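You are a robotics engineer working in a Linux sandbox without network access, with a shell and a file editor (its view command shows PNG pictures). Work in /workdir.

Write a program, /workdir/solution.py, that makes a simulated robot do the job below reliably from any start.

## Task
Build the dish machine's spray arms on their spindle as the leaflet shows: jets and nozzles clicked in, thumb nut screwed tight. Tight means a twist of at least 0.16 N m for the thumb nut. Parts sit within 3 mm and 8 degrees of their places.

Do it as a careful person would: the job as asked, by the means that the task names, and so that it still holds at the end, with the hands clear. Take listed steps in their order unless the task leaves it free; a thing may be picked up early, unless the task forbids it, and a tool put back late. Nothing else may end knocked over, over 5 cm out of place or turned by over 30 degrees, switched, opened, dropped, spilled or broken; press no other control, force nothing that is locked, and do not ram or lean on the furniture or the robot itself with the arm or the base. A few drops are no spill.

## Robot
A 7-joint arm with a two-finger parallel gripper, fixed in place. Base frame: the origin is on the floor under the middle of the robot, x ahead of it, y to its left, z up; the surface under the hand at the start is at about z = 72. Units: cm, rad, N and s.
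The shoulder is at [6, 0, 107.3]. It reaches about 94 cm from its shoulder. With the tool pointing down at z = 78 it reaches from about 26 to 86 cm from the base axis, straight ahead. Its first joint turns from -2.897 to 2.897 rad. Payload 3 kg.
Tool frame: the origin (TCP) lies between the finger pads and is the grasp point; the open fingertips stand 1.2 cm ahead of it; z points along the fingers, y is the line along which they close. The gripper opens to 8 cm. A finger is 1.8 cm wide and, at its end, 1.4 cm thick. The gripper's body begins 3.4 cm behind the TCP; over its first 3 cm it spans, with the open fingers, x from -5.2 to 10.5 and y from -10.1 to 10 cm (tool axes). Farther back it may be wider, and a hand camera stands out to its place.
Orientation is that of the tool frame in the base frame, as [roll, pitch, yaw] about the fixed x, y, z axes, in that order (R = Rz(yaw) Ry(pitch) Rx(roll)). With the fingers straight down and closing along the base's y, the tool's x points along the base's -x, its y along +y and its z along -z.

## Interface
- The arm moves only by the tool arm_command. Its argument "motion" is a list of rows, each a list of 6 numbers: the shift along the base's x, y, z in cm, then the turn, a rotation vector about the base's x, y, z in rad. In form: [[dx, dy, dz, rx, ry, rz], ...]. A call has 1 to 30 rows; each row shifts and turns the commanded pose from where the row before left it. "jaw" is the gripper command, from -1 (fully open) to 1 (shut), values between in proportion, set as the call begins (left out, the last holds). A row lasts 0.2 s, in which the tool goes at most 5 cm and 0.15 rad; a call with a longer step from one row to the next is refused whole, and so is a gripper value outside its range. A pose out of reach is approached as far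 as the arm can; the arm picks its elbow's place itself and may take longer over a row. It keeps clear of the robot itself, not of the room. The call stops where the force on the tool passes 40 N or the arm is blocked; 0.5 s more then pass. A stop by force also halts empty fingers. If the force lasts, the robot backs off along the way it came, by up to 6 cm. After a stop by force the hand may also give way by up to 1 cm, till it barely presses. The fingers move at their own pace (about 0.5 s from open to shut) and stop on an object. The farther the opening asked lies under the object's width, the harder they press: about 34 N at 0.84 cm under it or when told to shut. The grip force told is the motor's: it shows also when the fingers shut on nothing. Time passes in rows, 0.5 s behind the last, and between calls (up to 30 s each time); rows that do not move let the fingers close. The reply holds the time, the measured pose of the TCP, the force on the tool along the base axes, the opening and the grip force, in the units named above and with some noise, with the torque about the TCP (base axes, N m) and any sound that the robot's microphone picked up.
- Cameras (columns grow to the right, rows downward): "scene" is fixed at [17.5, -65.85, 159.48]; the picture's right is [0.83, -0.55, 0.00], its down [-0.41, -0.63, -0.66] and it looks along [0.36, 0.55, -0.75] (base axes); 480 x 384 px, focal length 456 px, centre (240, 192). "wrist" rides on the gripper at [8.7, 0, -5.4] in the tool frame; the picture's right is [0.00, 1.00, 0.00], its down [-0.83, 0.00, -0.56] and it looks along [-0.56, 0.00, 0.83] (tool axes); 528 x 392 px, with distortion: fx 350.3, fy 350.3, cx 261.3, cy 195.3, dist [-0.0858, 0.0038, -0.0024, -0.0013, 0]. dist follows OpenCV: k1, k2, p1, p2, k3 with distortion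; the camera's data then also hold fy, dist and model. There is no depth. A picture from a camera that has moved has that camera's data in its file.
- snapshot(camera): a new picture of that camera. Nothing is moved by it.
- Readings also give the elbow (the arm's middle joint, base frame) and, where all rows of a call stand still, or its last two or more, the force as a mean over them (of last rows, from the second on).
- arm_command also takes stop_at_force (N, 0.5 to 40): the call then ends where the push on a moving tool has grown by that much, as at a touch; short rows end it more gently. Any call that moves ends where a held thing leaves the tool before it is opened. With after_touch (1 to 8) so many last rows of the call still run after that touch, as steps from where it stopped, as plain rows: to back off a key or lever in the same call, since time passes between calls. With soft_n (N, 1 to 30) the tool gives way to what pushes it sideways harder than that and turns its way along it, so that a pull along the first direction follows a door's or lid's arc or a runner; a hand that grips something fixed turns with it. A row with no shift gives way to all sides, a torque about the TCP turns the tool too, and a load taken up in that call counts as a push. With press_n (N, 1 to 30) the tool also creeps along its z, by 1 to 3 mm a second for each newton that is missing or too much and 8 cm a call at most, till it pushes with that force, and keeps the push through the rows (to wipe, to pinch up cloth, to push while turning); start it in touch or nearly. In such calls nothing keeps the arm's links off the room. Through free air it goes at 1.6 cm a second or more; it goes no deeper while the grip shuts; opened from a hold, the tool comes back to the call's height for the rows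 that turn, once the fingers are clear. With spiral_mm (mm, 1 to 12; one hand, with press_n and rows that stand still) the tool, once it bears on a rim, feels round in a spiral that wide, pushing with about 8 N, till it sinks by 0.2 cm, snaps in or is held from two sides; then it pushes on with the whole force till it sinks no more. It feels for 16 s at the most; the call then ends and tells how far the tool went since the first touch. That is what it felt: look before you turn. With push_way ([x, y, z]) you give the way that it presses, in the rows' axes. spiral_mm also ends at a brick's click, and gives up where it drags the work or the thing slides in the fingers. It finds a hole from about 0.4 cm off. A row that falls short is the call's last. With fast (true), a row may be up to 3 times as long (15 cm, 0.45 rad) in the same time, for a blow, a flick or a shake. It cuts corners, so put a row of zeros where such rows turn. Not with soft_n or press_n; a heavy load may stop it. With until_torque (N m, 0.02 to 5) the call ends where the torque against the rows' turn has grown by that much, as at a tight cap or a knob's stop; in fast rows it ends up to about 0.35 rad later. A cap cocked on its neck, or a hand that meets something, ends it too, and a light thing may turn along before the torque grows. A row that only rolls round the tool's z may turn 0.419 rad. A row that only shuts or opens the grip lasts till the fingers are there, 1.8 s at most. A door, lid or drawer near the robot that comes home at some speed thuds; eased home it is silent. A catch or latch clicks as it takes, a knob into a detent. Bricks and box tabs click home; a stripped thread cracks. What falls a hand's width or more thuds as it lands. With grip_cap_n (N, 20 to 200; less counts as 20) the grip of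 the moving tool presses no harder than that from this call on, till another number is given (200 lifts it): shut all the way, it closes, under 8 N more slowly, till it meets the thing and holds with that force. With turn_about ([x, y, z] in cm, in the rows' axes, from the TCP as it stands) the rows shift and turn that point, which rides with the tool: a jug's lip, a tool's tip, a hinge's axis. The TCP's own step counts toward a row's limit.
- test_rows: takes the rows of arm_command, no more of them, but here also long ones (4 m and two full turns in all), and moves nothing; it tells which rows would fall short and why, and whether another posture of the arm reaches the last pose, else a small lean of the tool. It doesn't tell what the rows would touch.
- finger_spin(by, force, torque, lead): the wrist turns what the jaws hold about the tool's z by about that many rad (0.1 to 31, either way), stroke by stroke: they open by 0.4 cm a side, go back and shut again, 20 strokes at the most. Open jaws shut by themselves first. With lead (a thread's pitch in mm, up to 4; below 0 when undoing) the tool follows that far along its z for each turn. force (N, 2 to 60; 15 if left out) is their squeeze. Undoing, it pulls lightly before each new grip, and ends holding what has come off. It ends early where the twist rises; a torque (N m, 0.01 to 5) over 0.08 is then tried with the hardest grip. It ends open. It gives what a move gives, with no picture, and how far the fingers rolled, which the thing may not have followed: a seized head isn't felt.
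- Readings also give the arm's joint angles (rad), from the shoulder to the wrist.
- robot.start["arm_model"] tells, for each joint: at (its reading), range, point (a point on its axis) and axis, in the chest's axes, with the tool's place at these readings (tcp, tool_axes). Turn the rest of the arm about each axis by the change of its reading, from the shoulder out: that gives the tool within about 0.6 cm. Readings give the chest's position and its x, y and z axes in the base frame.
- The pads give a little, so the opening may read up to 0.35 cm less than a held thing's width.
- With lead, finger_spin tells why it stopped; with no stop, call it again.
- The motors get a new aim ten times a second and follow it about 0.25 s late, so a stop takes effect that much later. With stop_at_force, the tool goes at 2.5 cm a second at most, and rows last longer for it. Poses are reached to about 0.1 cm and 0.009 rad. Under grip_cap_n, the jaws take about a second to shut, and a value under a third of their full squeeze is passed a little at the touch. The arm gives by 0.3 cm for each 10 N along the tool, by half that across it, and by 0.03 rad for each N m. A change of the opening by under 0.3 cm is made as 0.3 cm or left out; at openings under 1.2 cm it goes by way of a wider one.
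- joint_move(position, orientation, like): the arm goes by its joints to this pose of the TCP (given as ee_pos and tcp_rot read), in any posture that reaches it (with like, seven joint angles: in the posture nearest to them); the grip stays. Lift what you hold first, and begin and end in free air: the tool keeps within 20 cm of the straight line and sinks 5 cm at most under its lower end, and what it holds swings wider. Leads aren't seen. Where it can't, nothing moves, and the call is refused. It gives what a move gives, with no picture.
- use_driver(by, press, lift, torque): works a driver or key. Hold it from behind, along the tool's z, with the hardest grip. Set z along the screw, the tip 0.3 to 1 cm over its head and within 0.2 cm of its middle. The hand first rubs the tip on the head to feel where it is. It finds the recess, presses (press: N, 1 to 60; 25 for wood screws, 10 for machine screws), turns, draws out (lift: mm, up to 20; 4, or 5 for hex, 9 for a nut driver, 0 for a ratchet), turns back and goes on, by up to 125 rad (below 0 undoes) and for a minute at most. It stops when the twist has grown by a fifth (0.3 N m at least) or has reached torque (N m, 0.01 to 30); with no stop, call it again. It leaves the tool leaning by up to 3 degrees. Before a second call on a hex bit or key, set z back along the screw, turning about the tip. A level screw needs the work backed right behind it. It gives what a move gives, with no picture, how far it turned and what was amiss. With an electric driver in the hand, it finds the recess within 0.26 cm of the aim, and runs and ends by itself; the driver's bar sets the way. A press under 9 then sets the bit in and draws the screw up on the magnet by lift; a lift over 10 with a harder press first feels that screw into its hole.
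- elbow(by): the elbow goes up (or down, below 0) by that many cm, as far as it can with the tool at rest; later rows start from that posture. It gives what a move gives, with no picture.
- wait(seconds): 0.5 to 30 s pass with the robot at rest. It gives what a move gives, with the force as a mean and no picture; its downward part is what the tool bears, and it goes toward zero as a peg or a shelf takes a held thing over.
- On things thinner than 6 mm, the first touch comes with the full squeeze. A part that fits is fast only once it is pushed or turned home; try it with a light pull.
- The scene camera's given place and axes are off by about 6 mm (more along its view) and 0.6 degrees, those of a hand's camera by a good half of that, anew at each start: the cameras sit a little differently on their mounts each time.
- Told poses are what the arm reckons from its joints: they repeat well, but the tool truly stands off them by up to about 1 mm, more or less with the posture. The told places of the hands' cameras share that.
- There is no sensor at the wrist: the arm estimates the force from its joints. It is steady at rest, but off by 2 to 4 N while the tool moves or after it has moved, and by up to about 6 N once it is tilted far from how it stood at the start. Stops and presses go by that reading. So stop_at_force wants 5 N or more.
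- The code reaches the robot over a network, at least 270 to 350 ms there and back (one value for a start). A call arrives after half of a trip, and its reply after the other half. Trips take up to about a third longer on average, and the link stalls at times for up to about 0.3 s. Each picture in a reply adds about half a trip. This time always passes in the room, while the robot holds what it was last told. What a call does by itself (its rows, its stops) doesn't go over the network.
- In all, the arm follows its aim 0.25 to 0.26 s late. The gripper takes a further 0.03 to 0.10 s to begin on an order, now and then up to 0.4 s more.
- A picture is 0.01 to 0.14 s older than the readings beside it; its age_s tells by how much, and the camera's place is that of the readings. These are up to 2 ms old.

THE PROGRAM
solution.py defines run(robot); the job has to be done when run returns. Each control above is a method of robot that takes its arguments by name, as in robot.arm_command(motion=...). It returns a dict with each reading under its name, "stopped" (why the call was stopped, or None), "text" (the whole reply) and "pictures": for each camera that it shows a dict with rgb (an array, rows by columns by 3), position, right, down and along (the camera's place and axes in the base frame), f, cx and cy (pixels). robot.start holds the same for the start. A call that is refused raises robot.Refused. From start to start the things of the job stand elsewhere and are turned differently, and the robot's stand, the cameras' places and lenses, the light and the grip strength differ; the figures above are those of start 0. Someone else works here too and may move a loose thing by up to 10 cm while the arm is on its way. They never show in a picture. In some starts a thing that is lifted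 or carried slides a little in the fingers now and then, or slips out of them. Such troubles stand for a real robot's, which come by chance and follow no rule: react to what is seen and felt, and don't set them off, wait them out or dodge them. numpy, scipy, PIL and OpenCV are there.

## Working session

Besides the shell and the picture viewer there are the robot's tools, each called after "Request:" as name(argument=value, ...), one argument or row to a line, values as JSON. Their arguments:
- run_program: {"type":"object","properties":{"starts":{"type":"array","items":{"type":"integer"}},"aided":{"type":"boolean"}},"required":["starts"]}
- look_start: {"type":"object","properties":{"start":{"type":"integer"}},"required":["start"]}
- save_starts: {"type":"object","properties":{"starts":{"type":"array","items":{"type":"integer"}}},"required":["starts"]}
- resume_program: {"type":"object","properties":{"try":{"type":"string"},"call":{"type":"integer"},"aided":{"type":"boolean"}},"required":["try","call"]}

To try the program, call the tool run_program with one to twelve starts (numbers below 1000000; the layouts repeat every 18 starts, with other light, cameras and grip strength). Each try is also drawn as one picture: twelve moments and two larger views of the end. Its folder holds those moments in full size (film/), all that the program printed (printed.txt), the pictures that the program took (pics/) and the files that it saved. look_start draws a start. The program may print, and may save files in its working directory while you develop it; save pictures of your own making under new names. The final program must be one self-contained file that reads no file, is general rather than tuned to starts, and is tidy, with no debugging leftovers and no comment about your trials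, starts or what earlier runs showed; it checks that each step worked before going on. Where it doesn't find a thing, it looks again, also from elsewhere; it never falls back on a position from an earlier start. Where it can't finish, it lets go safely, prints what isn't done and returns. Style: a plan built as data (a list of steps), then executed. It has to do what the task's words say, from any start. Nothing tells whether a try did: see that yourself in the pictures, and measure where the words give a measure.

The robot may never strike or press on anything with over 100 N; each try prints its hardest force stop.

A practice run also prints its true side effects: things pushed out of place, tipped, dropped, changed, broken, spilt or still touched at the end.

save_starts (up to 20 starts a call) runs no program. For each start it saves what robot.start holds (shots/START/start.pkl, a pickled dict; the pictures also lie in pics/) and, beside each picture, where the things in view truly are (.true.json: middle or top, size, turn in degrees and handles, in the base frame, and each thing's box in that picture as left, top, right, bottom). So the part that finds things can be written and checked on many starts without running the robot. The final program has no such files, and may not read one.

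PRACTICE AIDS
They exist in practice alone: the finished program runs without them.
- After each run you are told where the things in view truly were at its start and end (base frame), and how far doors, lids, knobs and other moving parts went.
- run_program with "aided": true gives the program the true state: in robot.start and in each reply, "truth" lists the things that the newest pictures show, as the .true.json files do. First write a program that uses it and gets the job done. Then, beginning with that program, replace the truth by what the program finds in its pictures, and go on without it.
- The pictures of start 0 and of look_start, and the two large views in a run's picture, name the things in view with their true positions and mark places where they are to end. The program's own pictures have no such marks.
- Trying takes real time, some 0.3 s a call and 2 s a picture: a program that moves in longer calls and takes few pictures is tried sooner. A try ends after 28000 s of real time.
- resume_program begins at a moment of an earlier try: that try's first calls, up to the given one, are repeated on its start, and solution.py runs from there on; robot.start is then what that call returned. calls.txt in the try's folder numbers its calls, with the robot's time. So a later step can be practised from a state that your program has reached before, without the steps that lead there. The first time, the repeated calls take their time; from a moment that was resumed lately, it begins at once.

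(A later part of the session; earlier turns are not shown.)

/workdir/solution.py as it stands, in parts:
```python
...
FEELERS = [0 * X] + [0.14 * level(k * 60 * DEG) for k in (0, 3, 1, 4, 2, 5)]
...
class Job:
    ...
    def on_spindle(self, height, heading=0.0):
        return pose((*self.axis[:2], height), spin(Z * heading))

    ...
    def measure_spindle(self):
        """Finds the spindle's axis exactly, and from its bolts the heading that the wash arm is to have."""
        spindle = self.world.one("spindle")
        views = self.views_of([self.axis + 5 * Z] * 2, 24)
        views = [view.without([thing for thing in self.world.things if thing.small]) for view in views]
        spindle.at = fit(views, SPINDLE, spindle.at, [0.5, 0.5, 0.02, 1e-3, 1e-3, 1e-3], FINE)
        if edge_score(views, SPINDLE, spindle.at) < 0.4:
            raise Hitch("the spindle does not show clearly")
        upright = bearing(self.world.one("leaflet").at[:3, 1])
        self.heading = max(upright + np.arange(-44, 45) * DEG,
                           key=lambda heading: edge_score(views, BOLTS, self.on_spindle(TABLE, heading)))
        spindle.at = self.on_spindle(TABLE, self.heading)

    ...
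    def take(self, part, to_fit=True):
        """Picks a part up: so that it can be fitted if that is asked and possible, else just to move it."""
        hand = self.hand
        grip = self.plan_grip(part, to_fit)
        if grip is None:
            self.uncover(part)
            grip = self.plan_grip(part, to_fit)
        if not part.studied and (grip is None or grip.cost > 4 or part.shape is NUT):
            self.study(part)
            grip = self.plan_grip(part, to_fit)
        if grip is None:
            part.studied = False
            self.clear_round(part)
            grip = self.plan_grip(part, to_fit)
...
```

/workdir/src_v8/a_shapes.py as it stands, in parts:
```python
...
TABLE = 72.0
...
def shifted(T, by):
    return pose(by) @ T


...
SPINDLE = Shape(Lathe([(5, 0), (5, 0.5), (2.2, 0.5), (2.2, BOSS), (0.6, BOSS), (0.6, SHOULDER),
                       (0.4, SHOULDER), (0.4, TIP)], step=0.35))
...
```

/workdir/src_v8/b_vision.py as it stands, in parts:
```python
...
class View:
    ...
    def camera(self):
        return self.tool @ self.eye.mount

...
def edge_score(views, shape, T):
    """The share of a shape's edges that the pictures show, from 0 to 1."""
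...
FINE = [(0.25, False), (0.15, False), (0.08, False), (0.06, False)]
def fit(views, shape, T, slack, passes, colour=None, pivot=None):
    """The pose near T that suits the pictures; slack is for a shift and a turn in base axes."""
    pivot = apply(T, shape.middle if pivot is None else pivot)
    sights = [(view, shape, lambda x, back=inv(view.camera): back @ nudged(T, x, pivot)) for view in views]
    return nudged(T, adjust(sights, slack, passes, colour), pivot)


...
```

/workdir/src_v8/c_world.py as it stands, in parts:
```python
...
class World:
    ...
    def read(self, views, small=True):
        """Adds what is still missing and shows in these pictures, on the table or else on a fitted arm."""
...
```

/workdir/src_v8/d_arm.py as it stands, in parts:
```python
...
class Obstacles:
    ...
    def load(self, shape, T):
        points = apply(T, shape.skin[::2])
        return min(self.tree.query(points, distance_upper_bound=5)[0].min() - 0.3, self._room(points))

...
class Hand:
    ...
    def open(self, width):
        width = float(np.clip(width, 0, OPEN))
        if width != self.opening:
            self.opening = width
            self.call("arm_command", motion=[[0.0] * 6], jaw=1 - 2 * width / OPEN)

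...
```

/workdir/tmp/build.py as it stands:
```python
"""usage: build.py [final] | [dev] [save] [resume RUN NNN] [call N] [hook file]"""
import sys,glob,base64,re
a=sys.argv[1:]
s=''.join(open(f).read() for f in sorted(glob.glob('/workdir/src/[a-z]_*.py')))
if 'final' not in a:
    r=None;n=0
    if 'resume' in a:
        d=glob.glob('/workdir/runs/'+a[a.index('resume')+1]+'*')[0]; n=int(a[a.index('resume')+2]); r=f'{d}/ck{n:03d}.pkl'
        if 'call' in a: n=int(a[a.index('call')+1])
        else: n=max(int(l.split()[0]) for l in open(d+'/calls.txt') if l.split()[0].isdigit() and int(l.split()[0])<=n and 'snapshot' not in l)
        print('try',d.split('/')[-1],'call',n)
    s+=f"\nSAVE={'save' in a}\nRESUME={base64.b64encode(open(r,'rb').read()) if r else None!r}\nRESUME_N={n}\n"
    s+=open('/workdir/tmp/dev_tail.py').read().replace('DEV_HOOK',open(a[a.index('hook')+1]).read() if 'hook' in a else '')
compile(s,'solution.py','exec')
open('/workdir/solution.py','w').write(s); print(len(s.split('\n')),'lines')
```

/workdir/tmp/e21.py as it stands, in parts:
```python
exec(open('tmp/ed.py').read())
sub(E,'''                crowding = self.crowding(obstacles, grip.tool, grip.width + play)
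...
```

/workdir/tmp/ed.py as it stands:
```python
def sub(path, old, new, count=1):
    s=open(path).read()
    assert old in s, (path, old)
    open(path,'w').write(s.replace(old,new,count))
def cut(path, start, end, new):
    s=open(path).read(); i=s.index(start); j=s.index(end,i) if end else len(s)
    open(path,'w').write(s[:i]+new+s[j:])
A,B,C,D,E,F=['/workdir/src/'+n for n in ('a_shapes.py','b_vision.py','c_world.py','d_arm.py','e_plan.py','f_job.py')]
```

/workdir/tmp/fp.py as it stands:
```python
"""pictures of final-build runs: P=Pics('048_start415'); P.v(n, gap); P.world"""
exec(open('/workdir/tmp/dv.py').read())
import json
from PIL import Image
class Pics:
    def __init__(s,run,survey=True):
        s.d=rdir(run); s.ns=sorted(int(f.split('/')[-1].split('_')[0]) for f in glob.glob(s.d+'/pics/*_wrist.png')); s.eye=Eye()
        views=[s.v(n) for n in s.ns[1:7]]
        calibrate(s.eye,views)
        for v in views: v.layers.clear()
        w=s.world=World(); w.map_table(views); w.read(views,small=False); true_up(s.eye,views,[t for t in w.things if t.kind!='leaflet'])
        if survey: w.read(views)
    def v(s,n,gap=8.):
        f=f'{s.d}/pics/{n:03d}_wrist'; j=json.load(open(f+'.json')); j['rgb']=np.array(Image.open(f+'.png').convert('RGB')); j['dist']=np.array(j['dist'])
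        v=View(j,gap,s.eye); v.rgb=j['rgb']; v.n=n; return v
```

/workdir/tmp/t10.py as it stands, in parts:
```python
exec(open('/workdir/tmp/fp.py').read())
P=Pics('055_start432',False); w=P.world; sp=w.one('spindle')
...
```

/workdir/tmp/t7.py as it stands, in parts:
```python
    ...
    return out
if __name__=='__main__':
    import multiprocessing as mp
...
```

View /workdir/tmp/o.png

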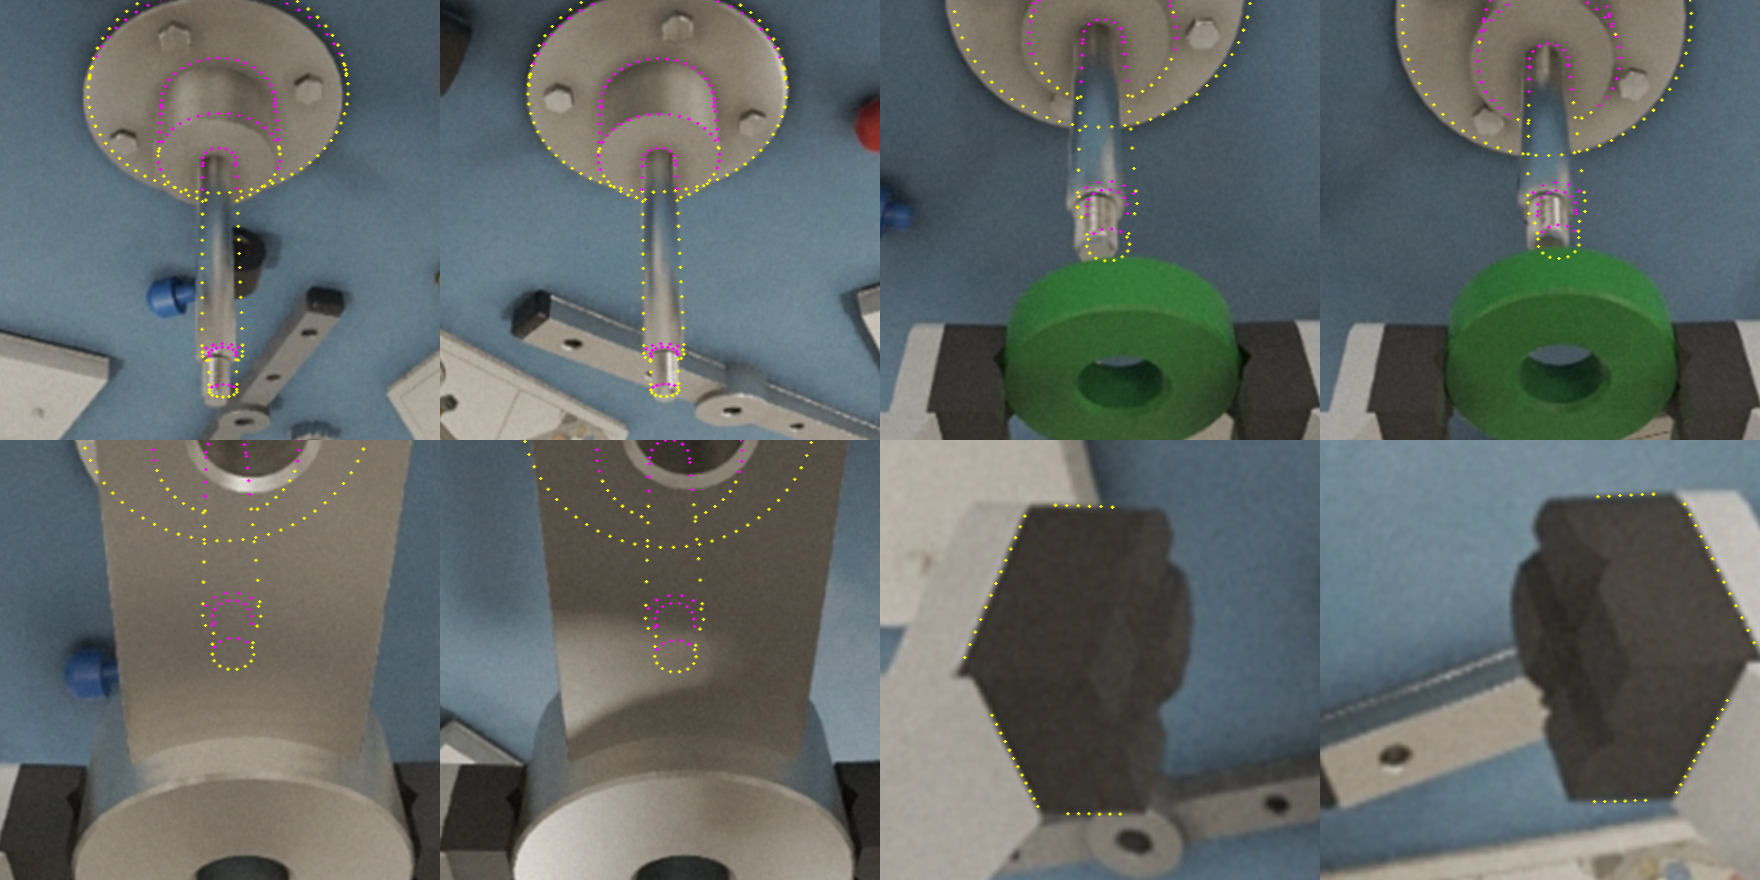

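```bash
cd /workdir; export OMP_NUM_THREADS=1 OPENBLAS_NUM_THREADS=1; cat > tmp/t11.py <<'E'
exec(open('/workdir/tmp/fp.py').read())
def one(run):
    P=Pics(run,False); w=P.world; sp=w.one('spindle'); V=[]
    for n in P.ns[7:40]:
        v=P.v(n)
        if abs(norm(v.camera[:3,3]-sp.at[:3,3]-5*Z)-24)<1.2: V.append(v)
        if len(V)==2: break
    flat=shifted(sp.at,Z*(TABLE-sp.at[2,3])); res=[]
    A=fit(V,SPINDLE,sp.at,[0.5,0.5,0.02,1e-3,1e-3,1e-3],FINE)
    B=fit(V,SPINDLE,flat,[0.5,0.5,0.02,1e-3,1e-3,1e-3],FINE)
    C=max((fit(V,SPINDLE,shifted(flat,Z*dz),[0.5,0.5,0.15,1e-3,1e-3,1e-3],[(0.4,False)]+FINE) for dz in (0,.2,-.2)),key=lambda T:edge_score(V,SPINDLE,T))
    return run,sp.at[:3,3],[(T[:3,3],edge_score(V,SPINDLE,T)) for T in (A,B,C)]
if __name__=='__main__':
    import multiprocessing as mp
    cv2.setNumThreads(1)
    runs=[r.split('/')[-1] for r in sorted(glob.glob('runs/045_*')+glob.glob('runs/048_*')+glob.glob('runs/055_*'))]
    with mp.Pool(2) as p: R=p.map(one,runs)
    pickle.dump(R,open('tmp/spm.pkl','wb'))
    for run,s,r in sorted(R,key=lambda r:int(r[0][-3:])%18):
        print(run[-3:],int(run[-3:])%18,'z0 %.2f'%(s[2]-72),' | '.join('%.2f %.2f %.2f s%.2f'%(p[0],p[1],p[2]-72,sc) for p,sc in r))
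E
time timeout 570 python tmp/t11.py
```

```text
414 0 z0 -0.05 66.51 -6.01 -0.03 s0.68 | 66.50 -6.01 -0.01 s0.68 | 66.51 -6.01 -0.02 s0.68
432 0 z0 -0.19 66.60 -5.89 -0.18 s0.44 | 66.49 -6.06 0.03 s0.58 | 66.47 -6.06 0.08 s0.60
415 1 z0 -0.01 39.25 -54.78 -0.01 s0.60 | 39.25 -54.78 -0.01 s0.60 | 39.26 -54.78 -0.02 s0.60
433 1 z0 -0.06 39.24 -54.80 -0.06 s0.56 | 39.24 -54.79 -0.02 s0.55 | 39.24 -54.80 -0.05 s0.56
416 2 z0 -0.08 66.58 -11.02 -0.10 s0.56 | 66.58 -10.95 -0.01 s0.50 | 66.58 -11.03 -0.12 s0.57
434 2 z0 -0.02 66.52 -11.03 -0.01 s0.59 | 66.52 -11.03 -0.01 s0.59 | 66.52 -11.03 -0.02 s0.59
417 3 z0 0.02 61.41 -15.86 0.01 s0.67 | 61.41 -15.85 0.00 s0.67 | 61.41 -15.86 0.01 s0.67
435 3 z0 -0.06 61.41 -16.00 -0.06 s0.62 | 61.40 -16.02 -0.02 s0.60 | 61.41 -16.00 -0.07 s0.62
400 4 z0 -0.03 61.46 -6.01 -0.03 s0.74 | 61.46 -6.02 -0.01 s0.74 | 61.46 -6.02 -0.02 s0.74
418 4 z0 -0.11 61.55 -5.99 -0.07 s0.58 | 61.53 -6.00 0.00 s0.63 | 61.53 -6.00 0.01 s0.63
401 5 z0 -0.06 66.45 -16.02 -0.02 s0.63 | 66.45 -16.01 0.02 s0.66 | 66.44 -16.01 0.04 s0.67
419 5 z0 -0.08 66.57 -15.93 -0.05 s0.60 | 66.56 -15.93 -0.00 s0.62 | 66.56 -15.93 -0.00 s0.62
402 6 z0 0.01 54.97 46.33 0.01 s0.62 | 54.97 46.33 -0.00 s0.62 | 54.97 46.33 -0.00 s0.62
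420 6 z0 0.00 54.89 46.27 -0.01 s0.68 | 54.89 46.27 -0.01 s0.68 | 54.90 46.28 -0.03 s0.68
403 7 z0 -0.12 42.67 -51.29 -0.08 s0.58 | 42.65 -51.27 -0.01 s0.61 | 42.65 -51.27 -0.02 s0.61
421 7 z0 0.00 42.74 -51.32 -0.03 s0.61 | 42.74 -51.32 -0.03 s0.62 | 42.75 -51.33 -0.06 s0.63
404 8 z0 -0.09 66.50 -1.00 -0.06 s0.64 | 66.49 -1.00 -0.01 s0.66 | 66.49 -1.00 -0.01 s0.65
422 8 z0 -0.02 66.52 -1.01 -0.01 s0.68 | 66.52 -1.02 0.00 s0.68 | 66.52 -1.02 0.00 s0.68
405 9 z0 -0.12 51.15 49.92 -0.10 s0.57 | 51.14 49.89 -0.01 s0.58 | 51.14 49.90 -0.04 s0.59
423 9 z0 -0.02 51.26 49.85 -0.01 s0.62 | 51.26 49.84 0.01 s0.63 | 51.26 49.84 0.02 s0.63
406 10 z0 -0.06 58.40 42.76 -0.04 s0.63 | 58.38 42.74 -0.00 s0.63 | 58.38 42.75 -0.01 s0.63
424 10 z0 -0.10 58.34 42.73 -0.09 s0.61 | 58.31 42.70 -0.02 s0.61 | 58.32 42.71 -0.05 s0.62
407 11 z0 -0.03 76.66 -6.02 -0.04 s0.58 | 76.66 -6.04 -0.02 s0.57 | 76.67 -6.01 -0.06 s0.59
425 11 z0 -0.02 76.61 -6.05 0.03 s0.58 | 76.61 -6.05 0.04 s0.60 | 76.58 -6.05 0.12 s0.66
408 12 z0 -0.02 66.52 13.97 -0.03 s0.59 | 66.52 13.97 -0.01 s0.59 | 66.52 13.97 -0.02 s0.59
426 12 z0 -0.02 66.62 13.95 -0.02 s0.62 | 66.62 13.95 -0.01 s0.62 | 66.62 13.95 -0.03 s0.62
409 13 z0 -0.06 51.37 49.87 -0.04 s0.67 | 51.37 49.86 -0.01 s0.67 | 51.37 49.86 -0.03 s0.67
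427 13 z0 -0.15 51.33 49.78 -0.11 s0.64 | 51.31 49.74 -0.02 s0.67 | 51.31 49.75 -0.04 s0.67
410 14 z0 -0.04 61.50 -5.95 -0.02 s0.67 | 61.50 -5.97 0.01 s0.69 | 61.50 -5.98 0.03 s0.69
428 14 z0 -0.08 61.50 -5.92 -0.05 s0.71 | 61.50 -5.95 -0.00 s0.73 | 61.50 -5.95 0.00 s0.73
411 15 z0 0.01 66.48 -6.05 -0.00 s0.55 | 66.48 -6.05 -0.01 s0.55 | 66.48 -6.05 -0.03 s0.56
429 15 z0 -0.02 66.53 -6.05 -0.02 s0.59 | 66.53 -6.05 -0.01 s0.59 | 66.53 -6.05 -0.01 s0.59
412 16 z0 -0.03 71.50 -16.00 -0.02 s0.58 | 71.49 -16.00 0.01 s0.58 | 71.47 -16.01 0.06 s0.58
430 16 z0 -0.09 71.50 -16.05 -0.07 s0.65 | 71.48 -16.04 -0.02 s0.65 | 71.49 -16.04 -0.04 s0.66
413 17 z0 0.01 51.23 49.87 0.00 s0.54 | 51.23 49.87 -0.01 s0.54 | 51.24 49.88 -0.04 s0.55
431 17 z0 0.01 51.31 49.84 0.02 s0.63 | 51.32 49.85 0.02 s0.62 | 51.31 49.84 0.04 s0.63
real	1m50.241s
user	3m16.166s
sys	0m1.054s
```

```bash
cd /workdir; export OMP_NUM_THREADS=1 OPENBLAS_NUM_THREADS=1; cat > tmp/e22.py <<'E'
exec(open('tmp/ed.py').read())
sub(F,'''        spindle.at = fit(views, SPINDLE, spindle.at, [0.5, 0.5, 0.02, 1e-3, 1e-3, 1e-3], FINE)
''','''        fits = [fit(views, SPINDLE, self.on_spindle(TABLE + up), [0.5, 0.5, 0.15, 1e-3, 1e-3, 1e-3],
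                    [(0.4, False)] + FINE) for up in (0, 0.2, -0.2)]
        spindle.at = max(fits, key=lambda at: edge_score(views, SPINDLE, at))
''')
sub(F,'''        hand = self.hand
        for aside in FEELERS:
            start = shifted(tool, aside)
''','''        hand, spread = self.hand, 1 + self.planner.unrest % 1.5
        for aside in FEELERS:
            start = shifted(tool, spread * aside)
''')
E
python tmp/e22.py; python tmp/build.py final; python tmp/undef.py | grep -v "unused local"; diff final_055.py solution.py; rm -rf src_v9; cp -r src src_v9; cp solution.py final_056.py
```

```text
2417 lines
unused globals {'run'}
unused methods []
long lines []
1842c1842,1844
<         spindle.at = fit(views, SPINDLE, spindle.at, [0.5, 0.5, 0.02, 1e-3, 1e-3, 1e-3], FINE)
---
>         fits = [fit(views, SPINDLE, self.on_spindle(TABLE + up), [0.5, 0.5, 0.15, 1e-3, 1e-3, 1e-3],
>                     [(0.4, False)] + FINE) for up in (0, 0.2, -0.2)]
>         spindle.at = max(fits, key=lambda at: edge_score(views, SPINDLE, at))
2092c2094
<         hand = self.hand
---
>         hand, spread = self.hand, 1 + self.planner.unrest % 1.5
2094c2096
<             start = shifted(tool, aside)
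---
>             start = shifted(tool, spread * aside)
```

Request:
run_program(
  starts=[432,436,437,438,439,440,441,442,443,444,445,446],
)

```text
start 432: the program ran to its end; ended at 1647 s after 707 calls; force stops 0; side effects: none; picture: runs/056_start432/film.png
truly, at the start (base frame, cm): arm bearing middle [52.3, 11.9, 72.5], turned 104.0 degrees; wash arm middle [76.1, 16.5, 73.2], turned -74.0 degrees; arm spacer middle [71.1, -13.4, 73.4], turned 20.0 degrees; rinse arm middle [79.2, -28.4, 73.0], turned -82.0 degrees; thrust washer middle [65.8, -40.5, 74.8], turned -92.0 degrees; red jet middle [59.2, -0.4, 73.0], turned 99.0 degrees; blue jet middle [69.6, -17.7, 73.0], turned -134.0 degrees; blue jet middle [51.2, -6.9, 73.0], turned 3.0 degrees; red jet middle [37.7, 20.1, 73.0], turned 179.0 degrees; rinse nozzle middle [82.7, -10.7, 72.7], turned -169.0 degrees; rinse nozzle middle [51.7, -25.4, 72.7], turned 150.0 degrees; rinse nozzle middle [55.8, -46.4, 72.7], turned 25.0 degrees; rinse nozzle middle [69.4, -48.0, 72.7], turned 120.0 degrees; thumb nut middle [86.5, -31.5, 72.8], turned -93.0 degrees; jet rack middle [60.8, 21.8, 73.2], turned -97.0 degrees
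truly, at the end (base frame, cm): wash arm middle [66.5, -6.1, 77.7], turned -89.0 degrees; arm spacer middle [66.4, -6.0, 80.0], turned -67.0 degrees; rinse arm middle [66.4, -6.0, 82.1], turned 2.0 degrees; thrust washer middle [66.5, -6.0, 83.3], turned -98.0 degrees; red jet middle [66.2, 6.4, 78.6], turned -71.0 degrees; blue jet middle [66.3, 0.4, 78.6], turned 174.0 degrees; blue jet middle [66.6, -12.5, 78.6], turned 160.0 degrees; red jet middle [66.7, -18.5, 78.6], turned -148.0 degrees; rinse nozzle middle [55.4, -6.3, 83.0], turned -174.0 degrees; rinse nozzle middle [61.0, -6.2, 82.8], turned 81.0 degrees; rinse nozzle middle [77.4, -5.7, 82.9], turned 57.0 degrees; rinse nozzle middle [71.9, -5.9, 82.9], turned 66.0 degrees; thumb nut middle [66.5, -6.0, 84.4], turned 38.0 degrees; jet rack middle [60.8, 21.8, 73.2], turned -97.0 degrees; spray arm leaflet middle [96.4, -2.0, 85.3], turned -88.0 degrees
Hitch: the nut is not where it was
The spray arms are built.

start 436: the program ran to its end; ended at 1402 s after 589 calls; force stops 0; side effects: none; picture: runs/056_start436/film.png
truly, at the start (base frame, cm): arm bearing middle [56.8, 21.1, 74.4], turned 101.0 degrees; wash arm middle [68.5, 20.0, 73.2], turned -90.0 degrees; arm spacer middle [51.5, -5.0, 73.1], turned 7.0 degrees; rinse arm middle [69.6, -42.7, 73.0], turned -102.0 degrees; thrust washer middle [60.2, -38.3, 74.8], turned -88.0 degrees; red jet middle [76.0, 14.8, 73.0], turned 166.0 degrees; blue jet middle [42.1, 11.6, 73.0], turned -48.0 degrees; blue jet middle [44.4, 24.8, 73.0], turned -64.0 degrees; red jet middle [77.0, -6.1, 73.0], turned 13.0 degrees; rinse nozzle middle [50.5, 3.1, 72.7], turned 129.0 degrees; rinse nozzle middle [65.3, -5.7,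 73.3], turned 131.0 degrees; rinse nozzle middle [48.6, -41.1, 72.7], turned 179.0 degrees; rinse nozzle middle [50.5, -24.8, 72.7], turned 164.0 degrees; thumb nut middle [52.0, -32.1, 74.7], turned 40.0 degrees; jet rack middle [58.5, 18.1, 73.2], turned -90.0 degrees
truly, at the end (base frame, cm): wash arm middle [61.4, -6.0, 77.7], turned -90.0 degrees; arm spacer middle [61.5, -6.0, 80.0], turned 64.0 degrees; rinse arm middle [61.4, -6.0, 82.1], turned 2.0 degrees; thrust washer middle [61.4, -6.0, 83.3], turned 13.0 degrees; red jet middle [61.4, -18.5, 78.6], turned -30.0 degrees; blue jet middle [61.5, 0.5, 78.6], turned 172.0 degrees; blue jet middle [61.4, -12.5, 78.6], turned -180.0 degrees; red jet middle [61.5, 6.5, 78.6], turned -152.0 degrees; rinse nozzle middle [56.0, -6.2, 82.9], turned -69.0 degrees; rinse nozzle middle [66.9, -5.9, 83.0], turned -81.0 degrees; rinse nozzle middle [72.4, -5.7, 82.9], turned -27.0 degrees; rinse nozzle middle [50.5, -6.3, 82.9], turned -154.0 degrees; thumb nut middle [61.5, -6.0, 84.4], turned 86.0 degrees; jet rack middle [58.5, 18.1, 73.2], turned -90.0 degrees; nozzle rack middle [57.3, -34.3, 73.3], turned -88.0 degrees; spray arm leaflet middle [91.8, -4.7, 85.3], turned -91.0 degrees
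Hitch: the red jet is not where it was
The spray arms are built.

start 437: the program ran to its end; ended at 1810 s after 723 calls; force stops 0; side effects: none; picture: runs/056_start437/film.png
truly, at the start (base frame, cm): arm bearing middle [50.4, -0.5, 72.5], turned -12.0 degrees; wash arm middle [77.2, 9.6, 73.2], turned 81.0 degrees; arm spacer middle [51.0, 5.0, 73.1], turned 178.0 degrees; rinse arm middle [72.0, -43.1, 73.0], turned -93.0 degrees; thrust washer middle [64.2, -48.6, 74.8], turned -94.0 degrees; red jet middle [45.6, 20.0, 73.0], turned -139.0 degrees; blue jet middle [71.6, -8.4, 73.3], turned 141.0 degrees; blue jet middle [76.8, -19.9, 73.0], turned -133.0 degrees; red jet middle [56.9, 25.9, 73.0], turned -21.0 degrees; rinse nozzle middle [77.2, -27.0, 72.7], turned 19.0 degrees; rinse nozzle middle [52.5, -33.1, 72.7], turned 134.0 degrees; rinse nozzle middle [69.7, -24.2, 72.7], turned -157.0 degrees; thumb nut middle [65.5, -35.0, 74.7], turned 33.0 degrees; nozzle rack middle [61.7, -44.5, 73.3], turned -94.0 degrees
truly, at the end (base frame, cm): wash arm middle [66.4, -16.0, 77.7], turned 91.0 degrees; arm spacer middle [66.5, -16.0, 80.0], turned -117.0 degrees; rinse arm middle [66.5, -16.1, 82.1], turned -1.0 degrees; thrust washer middle [66.5, -16.0, 83.3], turned -1.0 degrees; red jet middle [66.2, -3.5, 78.6], turned 172.0 degrees; blue jet middle [66.6, -22.5, 78.6], turned -2.0 degrees; blue jet middle [66.3, -9.5, 78.6], turned -176.0 degrees; red jet middle [66.7, -28.5, 78.6], turned -89.0 degrees; rinse nozzle middle [72.0, -16.1, 82.9], turned -61.0 degrees; rinse nozzle middle [61.0, -16.0, 82.9], turned -99.0 degrees; rinse nozzle middle [55.5, -15.9, 82.9], turned 158.0 degrees; rinse nozzle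 middle [77.5, -16.2, 82.9], turned -81.0 degrees; thumb nut middle [66.5, -16.0, 84.4], turned -77.0 degrees; jet rack middle [62.1, 6.7, 73.2], turned -77.0 degrees; spray arm leaflet middle [94.0, -18.6, 85.3], turned -88.0 degrees; nozzle rack middle [61.7, -44.5, 73.3], turned -94.0 degrees
Hitch: the arm did not get through: stopped in row 3: the held thing left the tool; the commanded pose is now the measured one
Hitch: the arm did not get through: stopped in row 5: the held thing left the tool; the commanded pose is now the measured one
Hitch: the arm did not get through: stopped in row 7: the held thing left the tool; the commanded pose is now the measured one
Hitch: the nut is not where it was
Hitch: the nut is not where it was
Hitch: the nut is not where it was
The spray arms are built.

start 438: the program ran to its end; ended at 1449 s after 608 calls; force stops 0; side effects: none; picture: runs/056_start438/film.png
truly, at the start (base frame, cm): arm bearing middle [38.0, 48.4, 72.5], turned 70.0 degrees; wash arm middle [43.6, 69.4, 73.2], turned 135.0 degrees; arm spacer middle [42.0, 53.6, 73.4], turned 44.0 degrees; rinse arm middle [82.3, 39.5, 73.0], turned -44.0 degrees; thrust washer middle [77.3, 27.4, 74.8], turned -58.0 degrees; red jet middle [58.1, 63.4, 73.0], turned 80.0 degrees; blue jet middle [28.1, 50.0, 73.0], turned -51.0 degrees; blue jet middle [65.9, 45.8, 73.0], turned 119.0 degrees; red jet middle [53.9, 56.1, 73.0], turned -73.0 degrees; rinse nozzle middle [61.4, 19.2, 72.7], turned 25.0 degrees; rinse nozzle middle [57.6, 23.3, 72.7], turned 41.0 degrees; rinse nozzle middle [54.6, 26.4, 72.7], turned -159.0 degrees; rinse nozzle middle [71.2, 10.6, 72.7], turned 57.0 degrees; thumb nut middle [63.2, 40.9, 72.8],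 turned -89.0 degrees
truly, at the end (base frame, cm): wash arm middle [54.8, 46.4, 77.7], turned 136.0 degrees; arm spacer middle [54.8, 46.4, 80.0], turned -32.0 degrees; rinse arm middle [54.8, 46.4, 82.1], turned -133.0 degrees; thrust washer middle [54.7, 46.3, 83.3], turned -86.0 degrees; red jet middle [63.8, 37.7, 78.6], turned -123.0 degrees; blue jet middle [50.2, 50.9, 78.6], turned -135.0 degrees; blue jet middle [59.5, 41.8, 78.6], turned -103.0 degrees; red jet middle [45.9, 55.1, 78.6], turned -168.0 degrees; rinse nozzle middle [62.3, 54.4, 82.9], turned 98.0 degrees; rinse nozzle middle [58.5, 50.4, 82.9], turned 136.0 degrees; rinse nozzle middle [47.3, 38.3, 82.9], turned -143.0 degrees; rinse nozzle middle [51.1, 42.4, 82.9], turned 129.0 degrees; thumb nut middle [54.8, 46.3, 84.4], turned -36.0 degrees; nozzle rack middle [72.8, 29.3, 73.3], turned -58.0 degrees; spray arm leaflet middle [76.1, 66.0, 85.3], turned -44.0 degrees; jet rack middle [33.6, 61.9, 73.2], turned -45.0 degrees
Hitch: the red jet is not where it was
The spray arms are built.

start 439: the program ran to its end; ended at 1705 s after 696 calls; force stops 0; side effects: none; picture: runs/056_start439/film.png
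truly, at the start (base frame, cm): arm bearing middle [73.6, -39.5, 72.5], turned -56.0 degrees; wash arm middle [65.3, -36.8, 73.2], turned -135.0 degrees; arm spacer middle [39.9, -44.4, 73.1], turned -114.0 degrees; rinse arm middle [29.5, -74.6, 73.0], turned -137.0 degrees; thrust washer middle [20.6, -72.0, 74.8], turned -137.0 degrees; red jet middle [50.2, -53.7, 73.0], turned 90.0 degrees; blue jet middle [37.6, -36.3, 73.0], turned 66.0 degrees; blue jet middle [32.7, -38.7, 73.0], turned -130.0 degrees; red jet middle [56.6, -18.1, 73.0], turned -69.0 degrees; rinse nozzle middle [21.7, -48.9, 72.7], turned 32.0 degrees; rinse nozzle middle [32.3, -51.7, 72.7], turned 39.0 degrees; rinse nozzle middle [15.7, -54.7, 72.7], turned 142.0 degrees; rinse nozzle middle [8.4, -62.3, 72.7], turned 47.0 degrees; thumb nut middle [35.1, -59.6, 72.8], turned -121.0 degrees
truly, at the end (base frame, cm): wash arm middle [42.8, -51.3, 77.7], turned -136.0 degrees; arm spacer middle [42.8, -51.2, 80.0], turned -49.0 degrees; rinse arm middle [42.8, -51.3, 82.1], turned -47.0 degrees; thrust washer middle [42.8, -51.3, 83.3], turned -51.0 degrees; red jet middle [33.8, -60.0, 78.6], turned -175.0 degrees; blue jet middle [47.5, -46.8, 78.6], turned 133.0 degrees; blue jet middle [38.1, -55.8, 78.6], turned 130.0 degrees; red jet middle [51.8, -42.6, 78.6], turned 133.0 degrees; rinse nozzle middle [39.1, -47.3, 82.9], turned -137.0 degrees; rinse nozzle middle [46.6, -55.3, 82.9], turned -29.0 degrees; rinse nozzle middle [50.3, -59.3, 82.9], turned -88.0 degrees; rinse nozzle middle [35.3, -43.3, 82.9], turned 134.0 degrees; thumb nut middle [42.8, -51.3, 84.4], turned -68.0 degrees; jet rack middle [58.3, -30.1, 73.2], turned -135.0 degrees; spray arm leaflet middle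 [65.5, -67.2, 85.3], turned -136.0 degrees; nozzle rack middle [21.5, -67.2, 73.3], turned -137.0 degrees
Hitch: the nozzle is not where it was
Hitch: the arm did not get through: stopped in row 6: the held thing left the tool; the commanded pose is now the measured one
Hitch: the arm did not get through: stopped in row 4: the held thing left the tool; the commanded pose is now the measured one
Hitch: the arm did not get through: stopped in row 5: the held thing left the tool; the commanded pose is now the measured one
Hitch: the arm did not get through: stopped in row 3: the held thing left the tool; the commanded pose is now the measured one
The spray arms are built.

start 440: the program ran to its end; ended at 1268 s after 543 calls; force stops 0; side effects: none; picture: runs/056_start440/film.png
truly, at the start (base frame, cm): arm bearing middle [49.8, 19.1, 72.5], turned 116.0 degrees; wash arm middle [62.7, 5.8, 73.2], turned -170.0 degrees; arm spacer middle [71.7, 15.9, 73.1], turned -65.0 degrees; rinse arm middle [44.5, -27.8, 73.0], turned 64.0 degrees; thrust washer middle [65.3, -31.0, 74.8], turned -90.0 degrees; red jet middle [51.4, 36.7, 73.0], turned 42.0 degrees; blue jet middle [64.4, 38.8, 73.0], turned 125.0 degrees; blue jet middle [76.4, 20.6, 73.0], turned 175.0 degrees; red jet middle [54.1, -2.5, 73.0], turned 149.0 degrees; rinse nozzle middle [54.8, -7.7, 72.7], turned -125.0 degrees; rinse nozzle middle [70.7, -14.3, 72.7], turned 0.0 degrees; rinse nozzle middle [78.0, -21.4, 72.7], turned -86.0 degrees; rinse nozzle middle [72.7, -33.6, 72.7], turned 71.0 degrees; thumb nut middle [68.4, -39.9, 72.8], turned -30.0 degrees; nozzle rack middle [62.5, -27.0, 73.3], turned -90.0 degrees
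truly, at the end (base frame, cm): wash arm middle [66.4, -1.0, 77.7], turned 91.0 degrees; arm spacer middle [66.4, -1.0, 80.0], turned -105.0 degrees; rinse arm middle [66.5, -1.0, 82.1], turned -179.0 degrees; thrust washer middle [66.5, -1.1, 83.3], turned -104.0 degrees; red jet middle [66.7, -13.5, 78.6], turned -148.0 degrees; blue jet middle [66.3, 5.5, 78.6], turned -179.0 degrees; blue jet middle [66.6, -7.5, 78.6], turned -171.0 degrees; red jet middle [66.2, 11.5, 78.6], turned 115.0 degrees; rinse nozzle middle [77.4, -0.8, 82.9], turned 64.0 degrees; rinse nozzle middle [71.9, -0.9, 82.9], turned 84.0 degrees; rinse nozzle middle [55.5, -1.3, 82.9], turned -112.0 degrees; rinse nozzle middle [61.0, -1.1, 83.0], turned 100.0 degrees; thumb nut middle [66.5, -1.0, 84.4], turned 15.0 degrees; spray arm leaflet middle [91.4, -9.9, 85.3], turned -87.0 degrees; jet rack middle [62.5, 25.0, 73.2], turned -90.0 degrees; nozzle rack middle [62.5, -27.0, 73.3], turned -90.0 degrees
The spray arms are built.

start 441: the program ran to its end; ended at 970 s after 445 calls; force stops 0; side effects: none; picture: runs/056_start441/film.png
truly, at the start (base frame, cm): arm bearing middle [44.3, 64.9, 72.5], turned -53.0 degrees; wash arm middle [44.7, 75.9, 73.2], turned 135.0 degrees; arm spacer middle [36.3, 58.9, 75.0], turned -33.0 degrees; rinse arm middle [75.3, 42.8, 73.0], turned 149.0 degrees; thrust washer middle [71.6, 27.8, 74.8], turned -45.0 degrees; red jet middle [14.0, 67.4, 73.0], turned 145.0 degrees; blue jet middle [46.7, 57.2, 73.0], turned 118.0 degrees; blue jet middle [41.9, 54.2, 73.0], turned -8.0 degrees; red jet middle [23.2, 55.3, 73.0], turned -92.0 degrees; rinse nozzle middle [74.9, 31.6, 72.7], turned -170.0 degrees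; rinse nozzle middle [59.8, 21.8, 72.7], turned -156.0 degrees; rinse nozzle middle [81.2, 25.2, 72.7], turned 10.0 degrees; rinse nozzle middle [60.0, 39.6, 72.7], turned 32.0 degrees; thumb nut middle [68.4, 17.7, 73.4], turned -8.0 degrees
truly, at the end (base frame, cm): wash arm middle [51.3, 49.8, 77.7], turned 176.0 degrees; rinse arm middle [51.3, 49.8, 82.1], turned 91.0 degrees; thrust washer middle [71.9, 27.9, 74.8], turned -45.0 degrees; red jet middle [38.8, 50.6, 78.6], turned 176.0 degrees; blue jet middle [44.8, 50.2, 78.6], turned -93.0 degrees; blue jet middle [57.8, 49.4, 78.6], turned -61.0 degrees; rinse nozzle middle [74.9, 31.6, 72.7], turned -170.0 degrees; rinse nozzle middle [51.2, 55.2, 82.9], turned 171.0 degrees; rinse nozzle middle [81.2, 25.2, 72.7], turned 10.0 degrees; rinse nozzle middle [43.3, 17.9, 72.8], turned -44.0 degrees; thumb nut middle [68.5, 17.7, 73.3], turned -7.0 degrees; nozzle rack middle [67.1, 28.8, 73.3], turned -45.0 degrees; spray arm leaflet middle [70.4, 71.6, 85.3], turned -47.0 degrees
Hitch: the fingers met something on their way to the nozzle
Hitch: the fingers met something on their way to the nozzle
Hitch: the arm did not get through: stopped in row 12: the held thing left the tool; the commanded pose is now the measured one
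Hitch: the fingers met something on their way to the nozzle
Hitch: the fingers met something on their way to the nozzle
Hitch: the fingers met something on their way to the nozzle
Hitch: the fingers met something on their way to the nozzle
Hitch: the fingers met something on their way to the nozzle
Hitch: the fingers met something on their way to the nozzle
Hitch: the fingers met something on their way to the nozzle
Hitch: the fingers met something on their way to the nozzle
Not done: second nozzle in the rinse arm; third nozzle in the rinse arm; fourth nozzle in the rinse arm; washer on the spindle; arms crossed; thumb nut screwed tight; arms still crossed

start 442: the program ran to its end; ended at 1555 s after 663 calls; force stops 0; side effects: none; picture: runs/056_start442/film.png
truly, at the start (base frame, cm): arm bearing middle [47.4, 74.9, 72.5], turned -6.0 degrees; wash arm middle [19.1, 62.9, 73.2], turned 45.0 degrees; arm spacer middle [23.1, 56.3, 73.1], turned 13.0 degrees; rinse arm middle [56.0, 35.7, 73.0], turned -179.0 degrees; thrust washer middle [78.7, 20.7, 74.8], turned -45.0 degrees; red jet middle [40.5, 40.1, 73.0], turned -55.0 degrees; blue jet middle [43.9, 65.3, 73.0], turned 14.0 degrees; blue jet middle [51.4, 62.6, 73.0], turned -40.0 degrees; red jet middle [55.9, 55.7, 73.0], turned -113.0 degrees; rinse nozzle middle [79.8, 31.5, 72.7], turned -38.0 degrees; rinse nozzle middle [84.8, 32.3, 72.7], turned 14.0 degrees; rinse nozzle middle [67.5, 43.5, 72.7], turned -103.0 degrees; rinse nozzle middle [76.0, 7.7, 72.7], turned -133.0 degrees; thumb nut middle [73.7, 31.2, 73.4], turned -117.0 degrees
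truly, at the end (base frame, cm): wash arm middle [58.4, 42.8, 77.7], turned -45.0 degrees; arm spacer middle [58.4, 42.8, 80.0], turned -80.0 degrees; rinse arm middle [58.4, 42.8, 82.1], turned 47.0 degrees; thrust washer middle [58.3, 42.8, 83.3], turned -71.0 degrees; red jet middle [67.3, 34.1, 78.6], turned -86.0 degrees; blue jet middle [63.0, 38.3, 78.6], turned -135.0 degrees; blue jet middle [53.7, 47.4, 78.6], turned -9.0 degrees; red jet middle [49.5, 51.6, 78.6], turned 125.0 degrees; rinse nozzle middle [65.8, 50.9, 82.9], turned 146.0 degrees; rinse nozzle middle [50.9, 34.8, 82.9], turned -145.0 degrees; rinse nozzle middle [62.1, 46.8, 82.9], turned 140.0 degrees; rinse nozzle middle [54.7, 38.8, 82.9], turned 132.0 degrees; thumb nut middle [58.3, 42.8, 84.4], turned -105.0 degrees; spray arm leaflet middle [77.1, 58.5, 85.3], turned -46.0 degrees; nozzle rack middle [73.9, 21.6, 73.3], turned -45.0 degrees; jet rack middle [37.1, 58.3, 73.2], turned -45.0 degrees
Hitch: the red jet is not where it was
Hitch: the arm did not get through: stopped in row 17: the held thing left the tool; the commanded pose is now the measured one
Hitch: the arm did not get through: stopped in row 4: the held thing left the tool; the commanded pose is now the measured one
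The spray arms are built.

start 443: the program ran to its end; ended at 1605 s after 695 calls; force stops 0; side effects: none; picture: runs/056_start443/film.png
truly, at the start (base frame, cm): arm bearing middle [85.6, -2.3, 72.5], turned 83.0 degrees; wash arm middle [82.9, 28.6, 73.2], turned -110.0 degrees; arm spacer middle [67.7, 8.8, 75.0], turned -5.0 degrees; rinse arm middle [84.6, -28.6, 73.0], turned -67.0 degrees; thrust washer middle [67.0, -33.9, 74.8], turned -101.0 degrees; red jet middle [90.4, 1.0, 73.0], turned 86.0 degrees; blue jet middle [61.4, 35.4, 73.0], turned 43.0 degrees; blue jet middle [71.9, 32.0, 73.0], turned -27.0 degrees; red jet middle [59.3, 3.5, 73.0], turned -142.0 degrees; rinse nozzle middle [73.5, 4.6, 72.7], turned 148.0 degrees; rinse nozzle middle [69.6, -12.7, 72.7], turned 104.0 degrees; rinse nozzle middle [61.7, -8.7, 72.7], turned -26.0 degrees; rinse nozzle middle [69.7, -38.8, 72.7], turned 86.0 degrees; thumb nut middle [80.9, -25.4, 73.2], turned 6.0 degrees; nozzle rack middle [65.0, -29.5, 73.3], turned -101.0 degrees
truly, at the end (base frame, cm): arm bearing middle [76.5, -6.0, 76.0], turned 160.0 degrees; wash arm middle [76.6, -6.0, 77.7], turned 89.0 degrees; arm spacer middle [76.5, -6.0, 80.0], turned 33.0 degrees; rinse arm middle [76.5, -6.1, 82.1], turned -179.0 degrees; thrust washer middle [76.5, -6.0, 83.3], turned -117.0 degrees; red jet middle [76.4, -18.5, 78.6], turned -11.0 degrees; blue jet middle [76.7, 0.5, 78.6], turned 0.0 degrees; blue jet middle [76.5, -12.5, 78.6], turned -10.0 degrees; red jet middle [76.7, 6.5, 78.6], turned -1.0 degrees; rinse nozzle middle [71.0, -6.1, 82.9], turned 67.0 degrees; rinse nozzle middle [65.5, -6.2, 83.0], turned -155.0 degrees; rinse nozzle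 middle [82.0, -6.0, 82.9], turned 96.0 degrees; rinse nozzle middle [87.5, -5.9, 82.9], turned 80.0 degrees; thumb nut middle [76.5, -6.0, 84.4], turned 1.0 degrees; nozzle rack middle [65.0, -29.5, 73.3], turned -101.0 degrees; jet rack middle [64.3, 17.3, 73.2], turned -88.0 degrees
Hitch: there is no way to grip the spacer
Hitch: the nozzle did not click in
The spray arms are built.

start 444: the program ran to its end; ended at 1665 s after 672 calls; force stops 0; side effects: none; picture: runs/056_start444/film.png
truly, at the start (base frame, cm): arm bearing middle [57.3, 42.1, 74.4], turned -72.0 degrees; wash arm middle [75.8, 35.2, 73.2], turned 92.0 degrees; arm spacer middle [59.8, 15.3, 73.1], turned 14.0 degrees; rinse arm middle [75.4, -7.6, 73.0], turned -84.0 degrees; thrust washer middle [62.1, -17.0, 74.8], turned -87.0 degrees; red jet middle [44.6, 26.8, 73.0], turned -112.0 degrees; blue jet middle [54.7, 53.2, 73.0], turned 132.0 degrees; blue jet middle [69.8, 52.1, 73.0], turned 76.0 degrees; red jet middle [39.9, 33.1, 73.0], turned 25.0 degrees; rinse nozzle middle [54.7, 0.3, 72.7], turned -126.0 degrees; rinse nozzle middle [82.3, 10.9, 72.7], turned -131.0 degrees; rinse nozzle middle [54.6, -27.0, 72.7], turned 13.0 degrees; rinse nozzle middle [71.2, 10.0, 72.7], turned -111.0 degrees; thumb nut middle [51.8, -17.5, 72.8], turned -29.0 degrees; jet rack middle [61.1, 35.9, 73.2], turned -86.0 degrees; nozzle rack middle [59.1, -13.1, 73.3], turned -87.0 degrees
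truly, at the end (base frame, cm): wash arm middle [66.6, 14.0, 77.7], turned 90.0 degrees; arm spacer middle [66.5, 14.0, 80.0], turned -53.0 degrees; rinse arm middle [66.5, 14.1, 82.1], turned 2.0 degrees; thrust washer middle [66.6, 14.0, 83.3], turned -104.0 degrees; red jet middle [66.5, 26.5, 78.6], turned -23.0 degrees; blue jet middle [66.6, 7.5, 78.6], turned -180.0 degrees; blue jet middle [66.5, 20.5, 78.6], turned 151.0 degrees; red jet middle [66.6, 1.5, 78.6], turned -149.0 degrees; rinse nozzle middle [77.5, 14.4, 82.9], turned -149.0 degrees; rinse nozzle middle [55.5, 13.7, 82.9], turned 176.0 degrees; rinse nozzle middle [72.0, 14.2, 82.9], turned 162.0 degrees; rinse nozzle middle [61.0, 13.9, 82.9], turned 24.0 degrees; thumb nut middle [66.5, 14.0, 84.4], turned 16.0 degrees; nozzle rack middle [59.1, -13.1, 73.3], turned -87.0 degrees; spray arm leaflet middle [96.7, 16.4, 85.3], turned -90.0 degrees; jet rack middle [61.1, 35.9, 73.2], turned -86.0 degrees
Hitch: the red jet is not where it was
Hitch: the arm did not get through: stopped in row 7: the held thing left the tool; the commanded pose is now the measured one
Hitch: the arm did not get through: stopped in row 10: the held thing left the tool; the commanded pose is now the measured one
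Hitch: the arm did not get through: stopped in row 22: the held thing left the tool; the commanded pose is now the measured one
The spray arms are built.

start 445: the program ran to its end; ended at 1501 s after 644 calls; force stops 0; side effects: none; picture: runs/056_start445/film.png
truly, at the start (base frame, cm): arm bearing middle [40.3, 43.0, 72.5], turned 28.0 degrees; wash arm middle [36.8, 78.5, 73.2], turned 120.0 degrees; arm spacer middle [56.2, 43.8, 73.1], turned -166.0 degrees; rinse arm middle [72.2, 43.7, 73.0], turned 131.0 degrees; thrust washer middle [71.6, 27.8, 74.8], turned -45.0 degrees; red jet middle [24.8, 57.3, 73.0], turned -64.0 degrees; blue jet middle [11.7, 59.3, 73.0], turned -167.0 degrees; blue jet middle [50.6, 31.6, 73.0], turned 7.0 degrees; red jet middle [53.7, 60.2, 73.0], turned 15.0 degrees; rinse nozzle middle [57.2, 54.7, 72.7], turned -120.0 degrees; rinse nozzle middle [43.8, 36.2, 72.7], turned 54.0 degrees; rinse nozzle middle [50.6, 38.9, 72.7], turned -132.0 degrees; rinse nozzle middle [60.5, 24.1, 72.7], turned 156.0 degrees; thumb nut middle [60.8, 58.0, 72.8], turned 17.0 degrees; nozzle rack middle [66.8, 28.6, 73.3], turned -45.0 degrees
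truly, at the end (base frame, cm): wash arm middle [51.3, 49.9, 77.7], turned 136.0 degrees; arm spacer middle [51.3, 49.8, 80.0], turned 141.0 degrees; rinse arm middle [51.3, 49.9, 82.1], turned -134.0 degrees; thrust washer middle [56.4, 43.5, 72.2], turned -142.0 degrees; red jet middle [42.3, 58.6, 78.6], turned 77.0 degrees; blue jet middle [56.0, 45.4, 78.6], turned -126.0 degrees; blue jet middle [46.6, 54.4, 78.6], turned -134.0 degrees; red jet middle [60.3, 41.2, 78.6], turned -110.0 degrees; rinse nozzle middle [43.7, 41.9, 82.8], turned -159.0 degrees; rinse nozzle middle [47.5, 45.9, 82.9], turned 139.0 degrees; rinse nozzle middle [58.9, 57.8, 82.9], turned 100.0 degrees; rinse nozzle middle [55.1, 53.8, 82.8], turned -159.0 degrees; thumb nut middle [51.3, 49.9, 84.4], turned 2.0 degrees; jet rack middle [30.1, 65.4, 73.2], turned -45.0 degrees; spray arm leaflet middle [66.8, 75.3, 85.3], turned -45.0 degrees; nozzle rack middle [66.8, 28.6, 73.3], turned -45.0 degrees
Hitch: the bearing is not where it was
Hitch: the red jet has fallen out of its socket
The spray arms are built.

start 446: the program ran to its end; ended at 1455 s after 617 calls; force stops 0; side effects: none; picture: runs/056_start446/film.png
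truly, at the start (base frame, cm): arm bearing middle [48.5, 14.0, 72.5], turned 1.0 degrees; wash arm middle [72.7, 19.4, 73.2], turned -84.0 degrees; arm spacer middle [55.3, 2.8, 73.1], turned 157.0 degrees; rinse arm middle [64.6, -28.9, 73.0], turned -84.0 degrees; thrust washer middle [52.9, -37.1, 74.8], turned -91.0 degrees; red jet middle [43.3, 11.0, 73.0], turned -171.0 degrees; blue jet middle [65.0, 4.5, 73.0], turned -69.0 degrees; blue jet middle [45.7, 26.1, 73.0], turned -24.0 degrees; red jet middle [51.5, -10.7, 73.0], turned 162.0 degrees; rinse nozzle middle [77.1, -20.2, 72.7], turned -142.0 degrees; rinse nozzle middle [73.2, -19.9, 72.7], turned 42.0 degrees; rinse nozzle middle [58.9, -46.4, 72.7], turned -164.0 degrees; rinse nozzle middle [49.7, -16.3, 72.7], turned 136.0 degrees; thumb nut middle [71.9, -4.0, 72.8], turned -162.0 degrees; nozzle rack middle [50.1, -33.1, 73.3], turned -91.0 degrees
truly, at the end (base frame, cm): wash arm middle [61.4, -6.0, 77.7], turned -90.0 degrees; arm spacer middle [61.5, -5.9, 80.0], turned -149.0 degrees; rinse arm middle [61.5, -6.0, 82.1], turned 0.0 degrees; thrust washer middle [61.5, -5.9, 83.3], turned 11.0 degrees; red jet middle [61.4, -18.5, 78.6], turned -14.0 degrees; blue jet middle [61.4, -12.5, 78.6], turned 106.0 degrees; blue jet middle [61.4, 0.5, 78.6], turned 177.0 degrees; red jet middle [61.5, 6.5, 78.6], turned 168.0 degrees; rinse nozzle middle [72.5, -6.0, 82.9], turned -48.0 degrees; rinse nozzle middle [66.9, -6.0, 82.9], turned -109.0 degrees; rinse nozzle middle [50.5, -5.9, 82.9], turned -171.0 degrees; rinse nozzle middle [56.0, -5.9, 82.9], turned 112.0 degrees; thumb nut middle [61.5, -6.0, 84.4], turned -172.0 degrees; jet rack middle [57.5, 20.0, 73.2], turned -90.0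 degrees; spray arm leaflet middle [90.6, -13.9, 85.3], turned -91.0 degrees; nozzle rack middle [50.1, -33.1, 73.3], turned -91.0 degrees
Hitch: the arm did not get through: stopped in row 4: the held thing left the tool; the commanded pose is now the measured one
Hitch: the nozzle is not where it was
Hitch: the arm did not get through: stopped in row 11: the held thing left the tool; the commanded pose is now the measured one
The spray arms are built.
```

```bash
cd /workdir; cat > tmp/cl.py <<'E'
import glob,json,sys
d=glob.glob('/workdir/runs/'+sys.argv[1]+'*')[0]; a,b=int(sys.argv[2]),int(sys.argv[3])
sn=[int(l.split()[0]) for l in open(d+'/calls.txt') if 'snapshot' in l]
fs=sorted(glob.glob(d+'/pics/*_wrist.json'),key=lambda f:int(f.split('/')[-1].split('_')[0]))
for c,f in zip(sn,fs[1:]):
    if a<=c<=b: j=json.load(open(f)); print(c,f.split('/')[-1].split('_')[0],[round(x) for x in j['position']],end=' | ')
print()
E
python tmp/cl.py 056_start445 545 650; grep -n finger_spin runs/056_start445/calls.txt
```

```text
547 598 [62, 9, 82] | 550 601 [41, 54, 98] | 552 603 [41, 54, 95] | 569 620 [46, 54, 94] | 581 632 [40, 54, 96] | 584 636 [67, 20, 91] | 586 638 [67, 20, 85] | 591 643 [67, 20, 86] | 593 645 [52, 41, 94] | 600 652 [51, 41, 94] | 602 654 [55, 36, 108] | 612 664 [61, 39, 108] | 614 667 [14, 65, 91] | 616 669 [-2, 66, 91] | 621 674 [8, 79, 91] | 624 677 [9, 78, 89] | 626 679 [9, 78, 82] | 631 684 [9, 78, 84] | 633 686 [59, 54, 93] | 642 697 [43, 48, 94] | 644 699 [37, 46, 108] | 
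637:637 1405.8 s finger_spin
638:638 1469.2 s finger_spin
639:639 1493.4 s finger_spin
```

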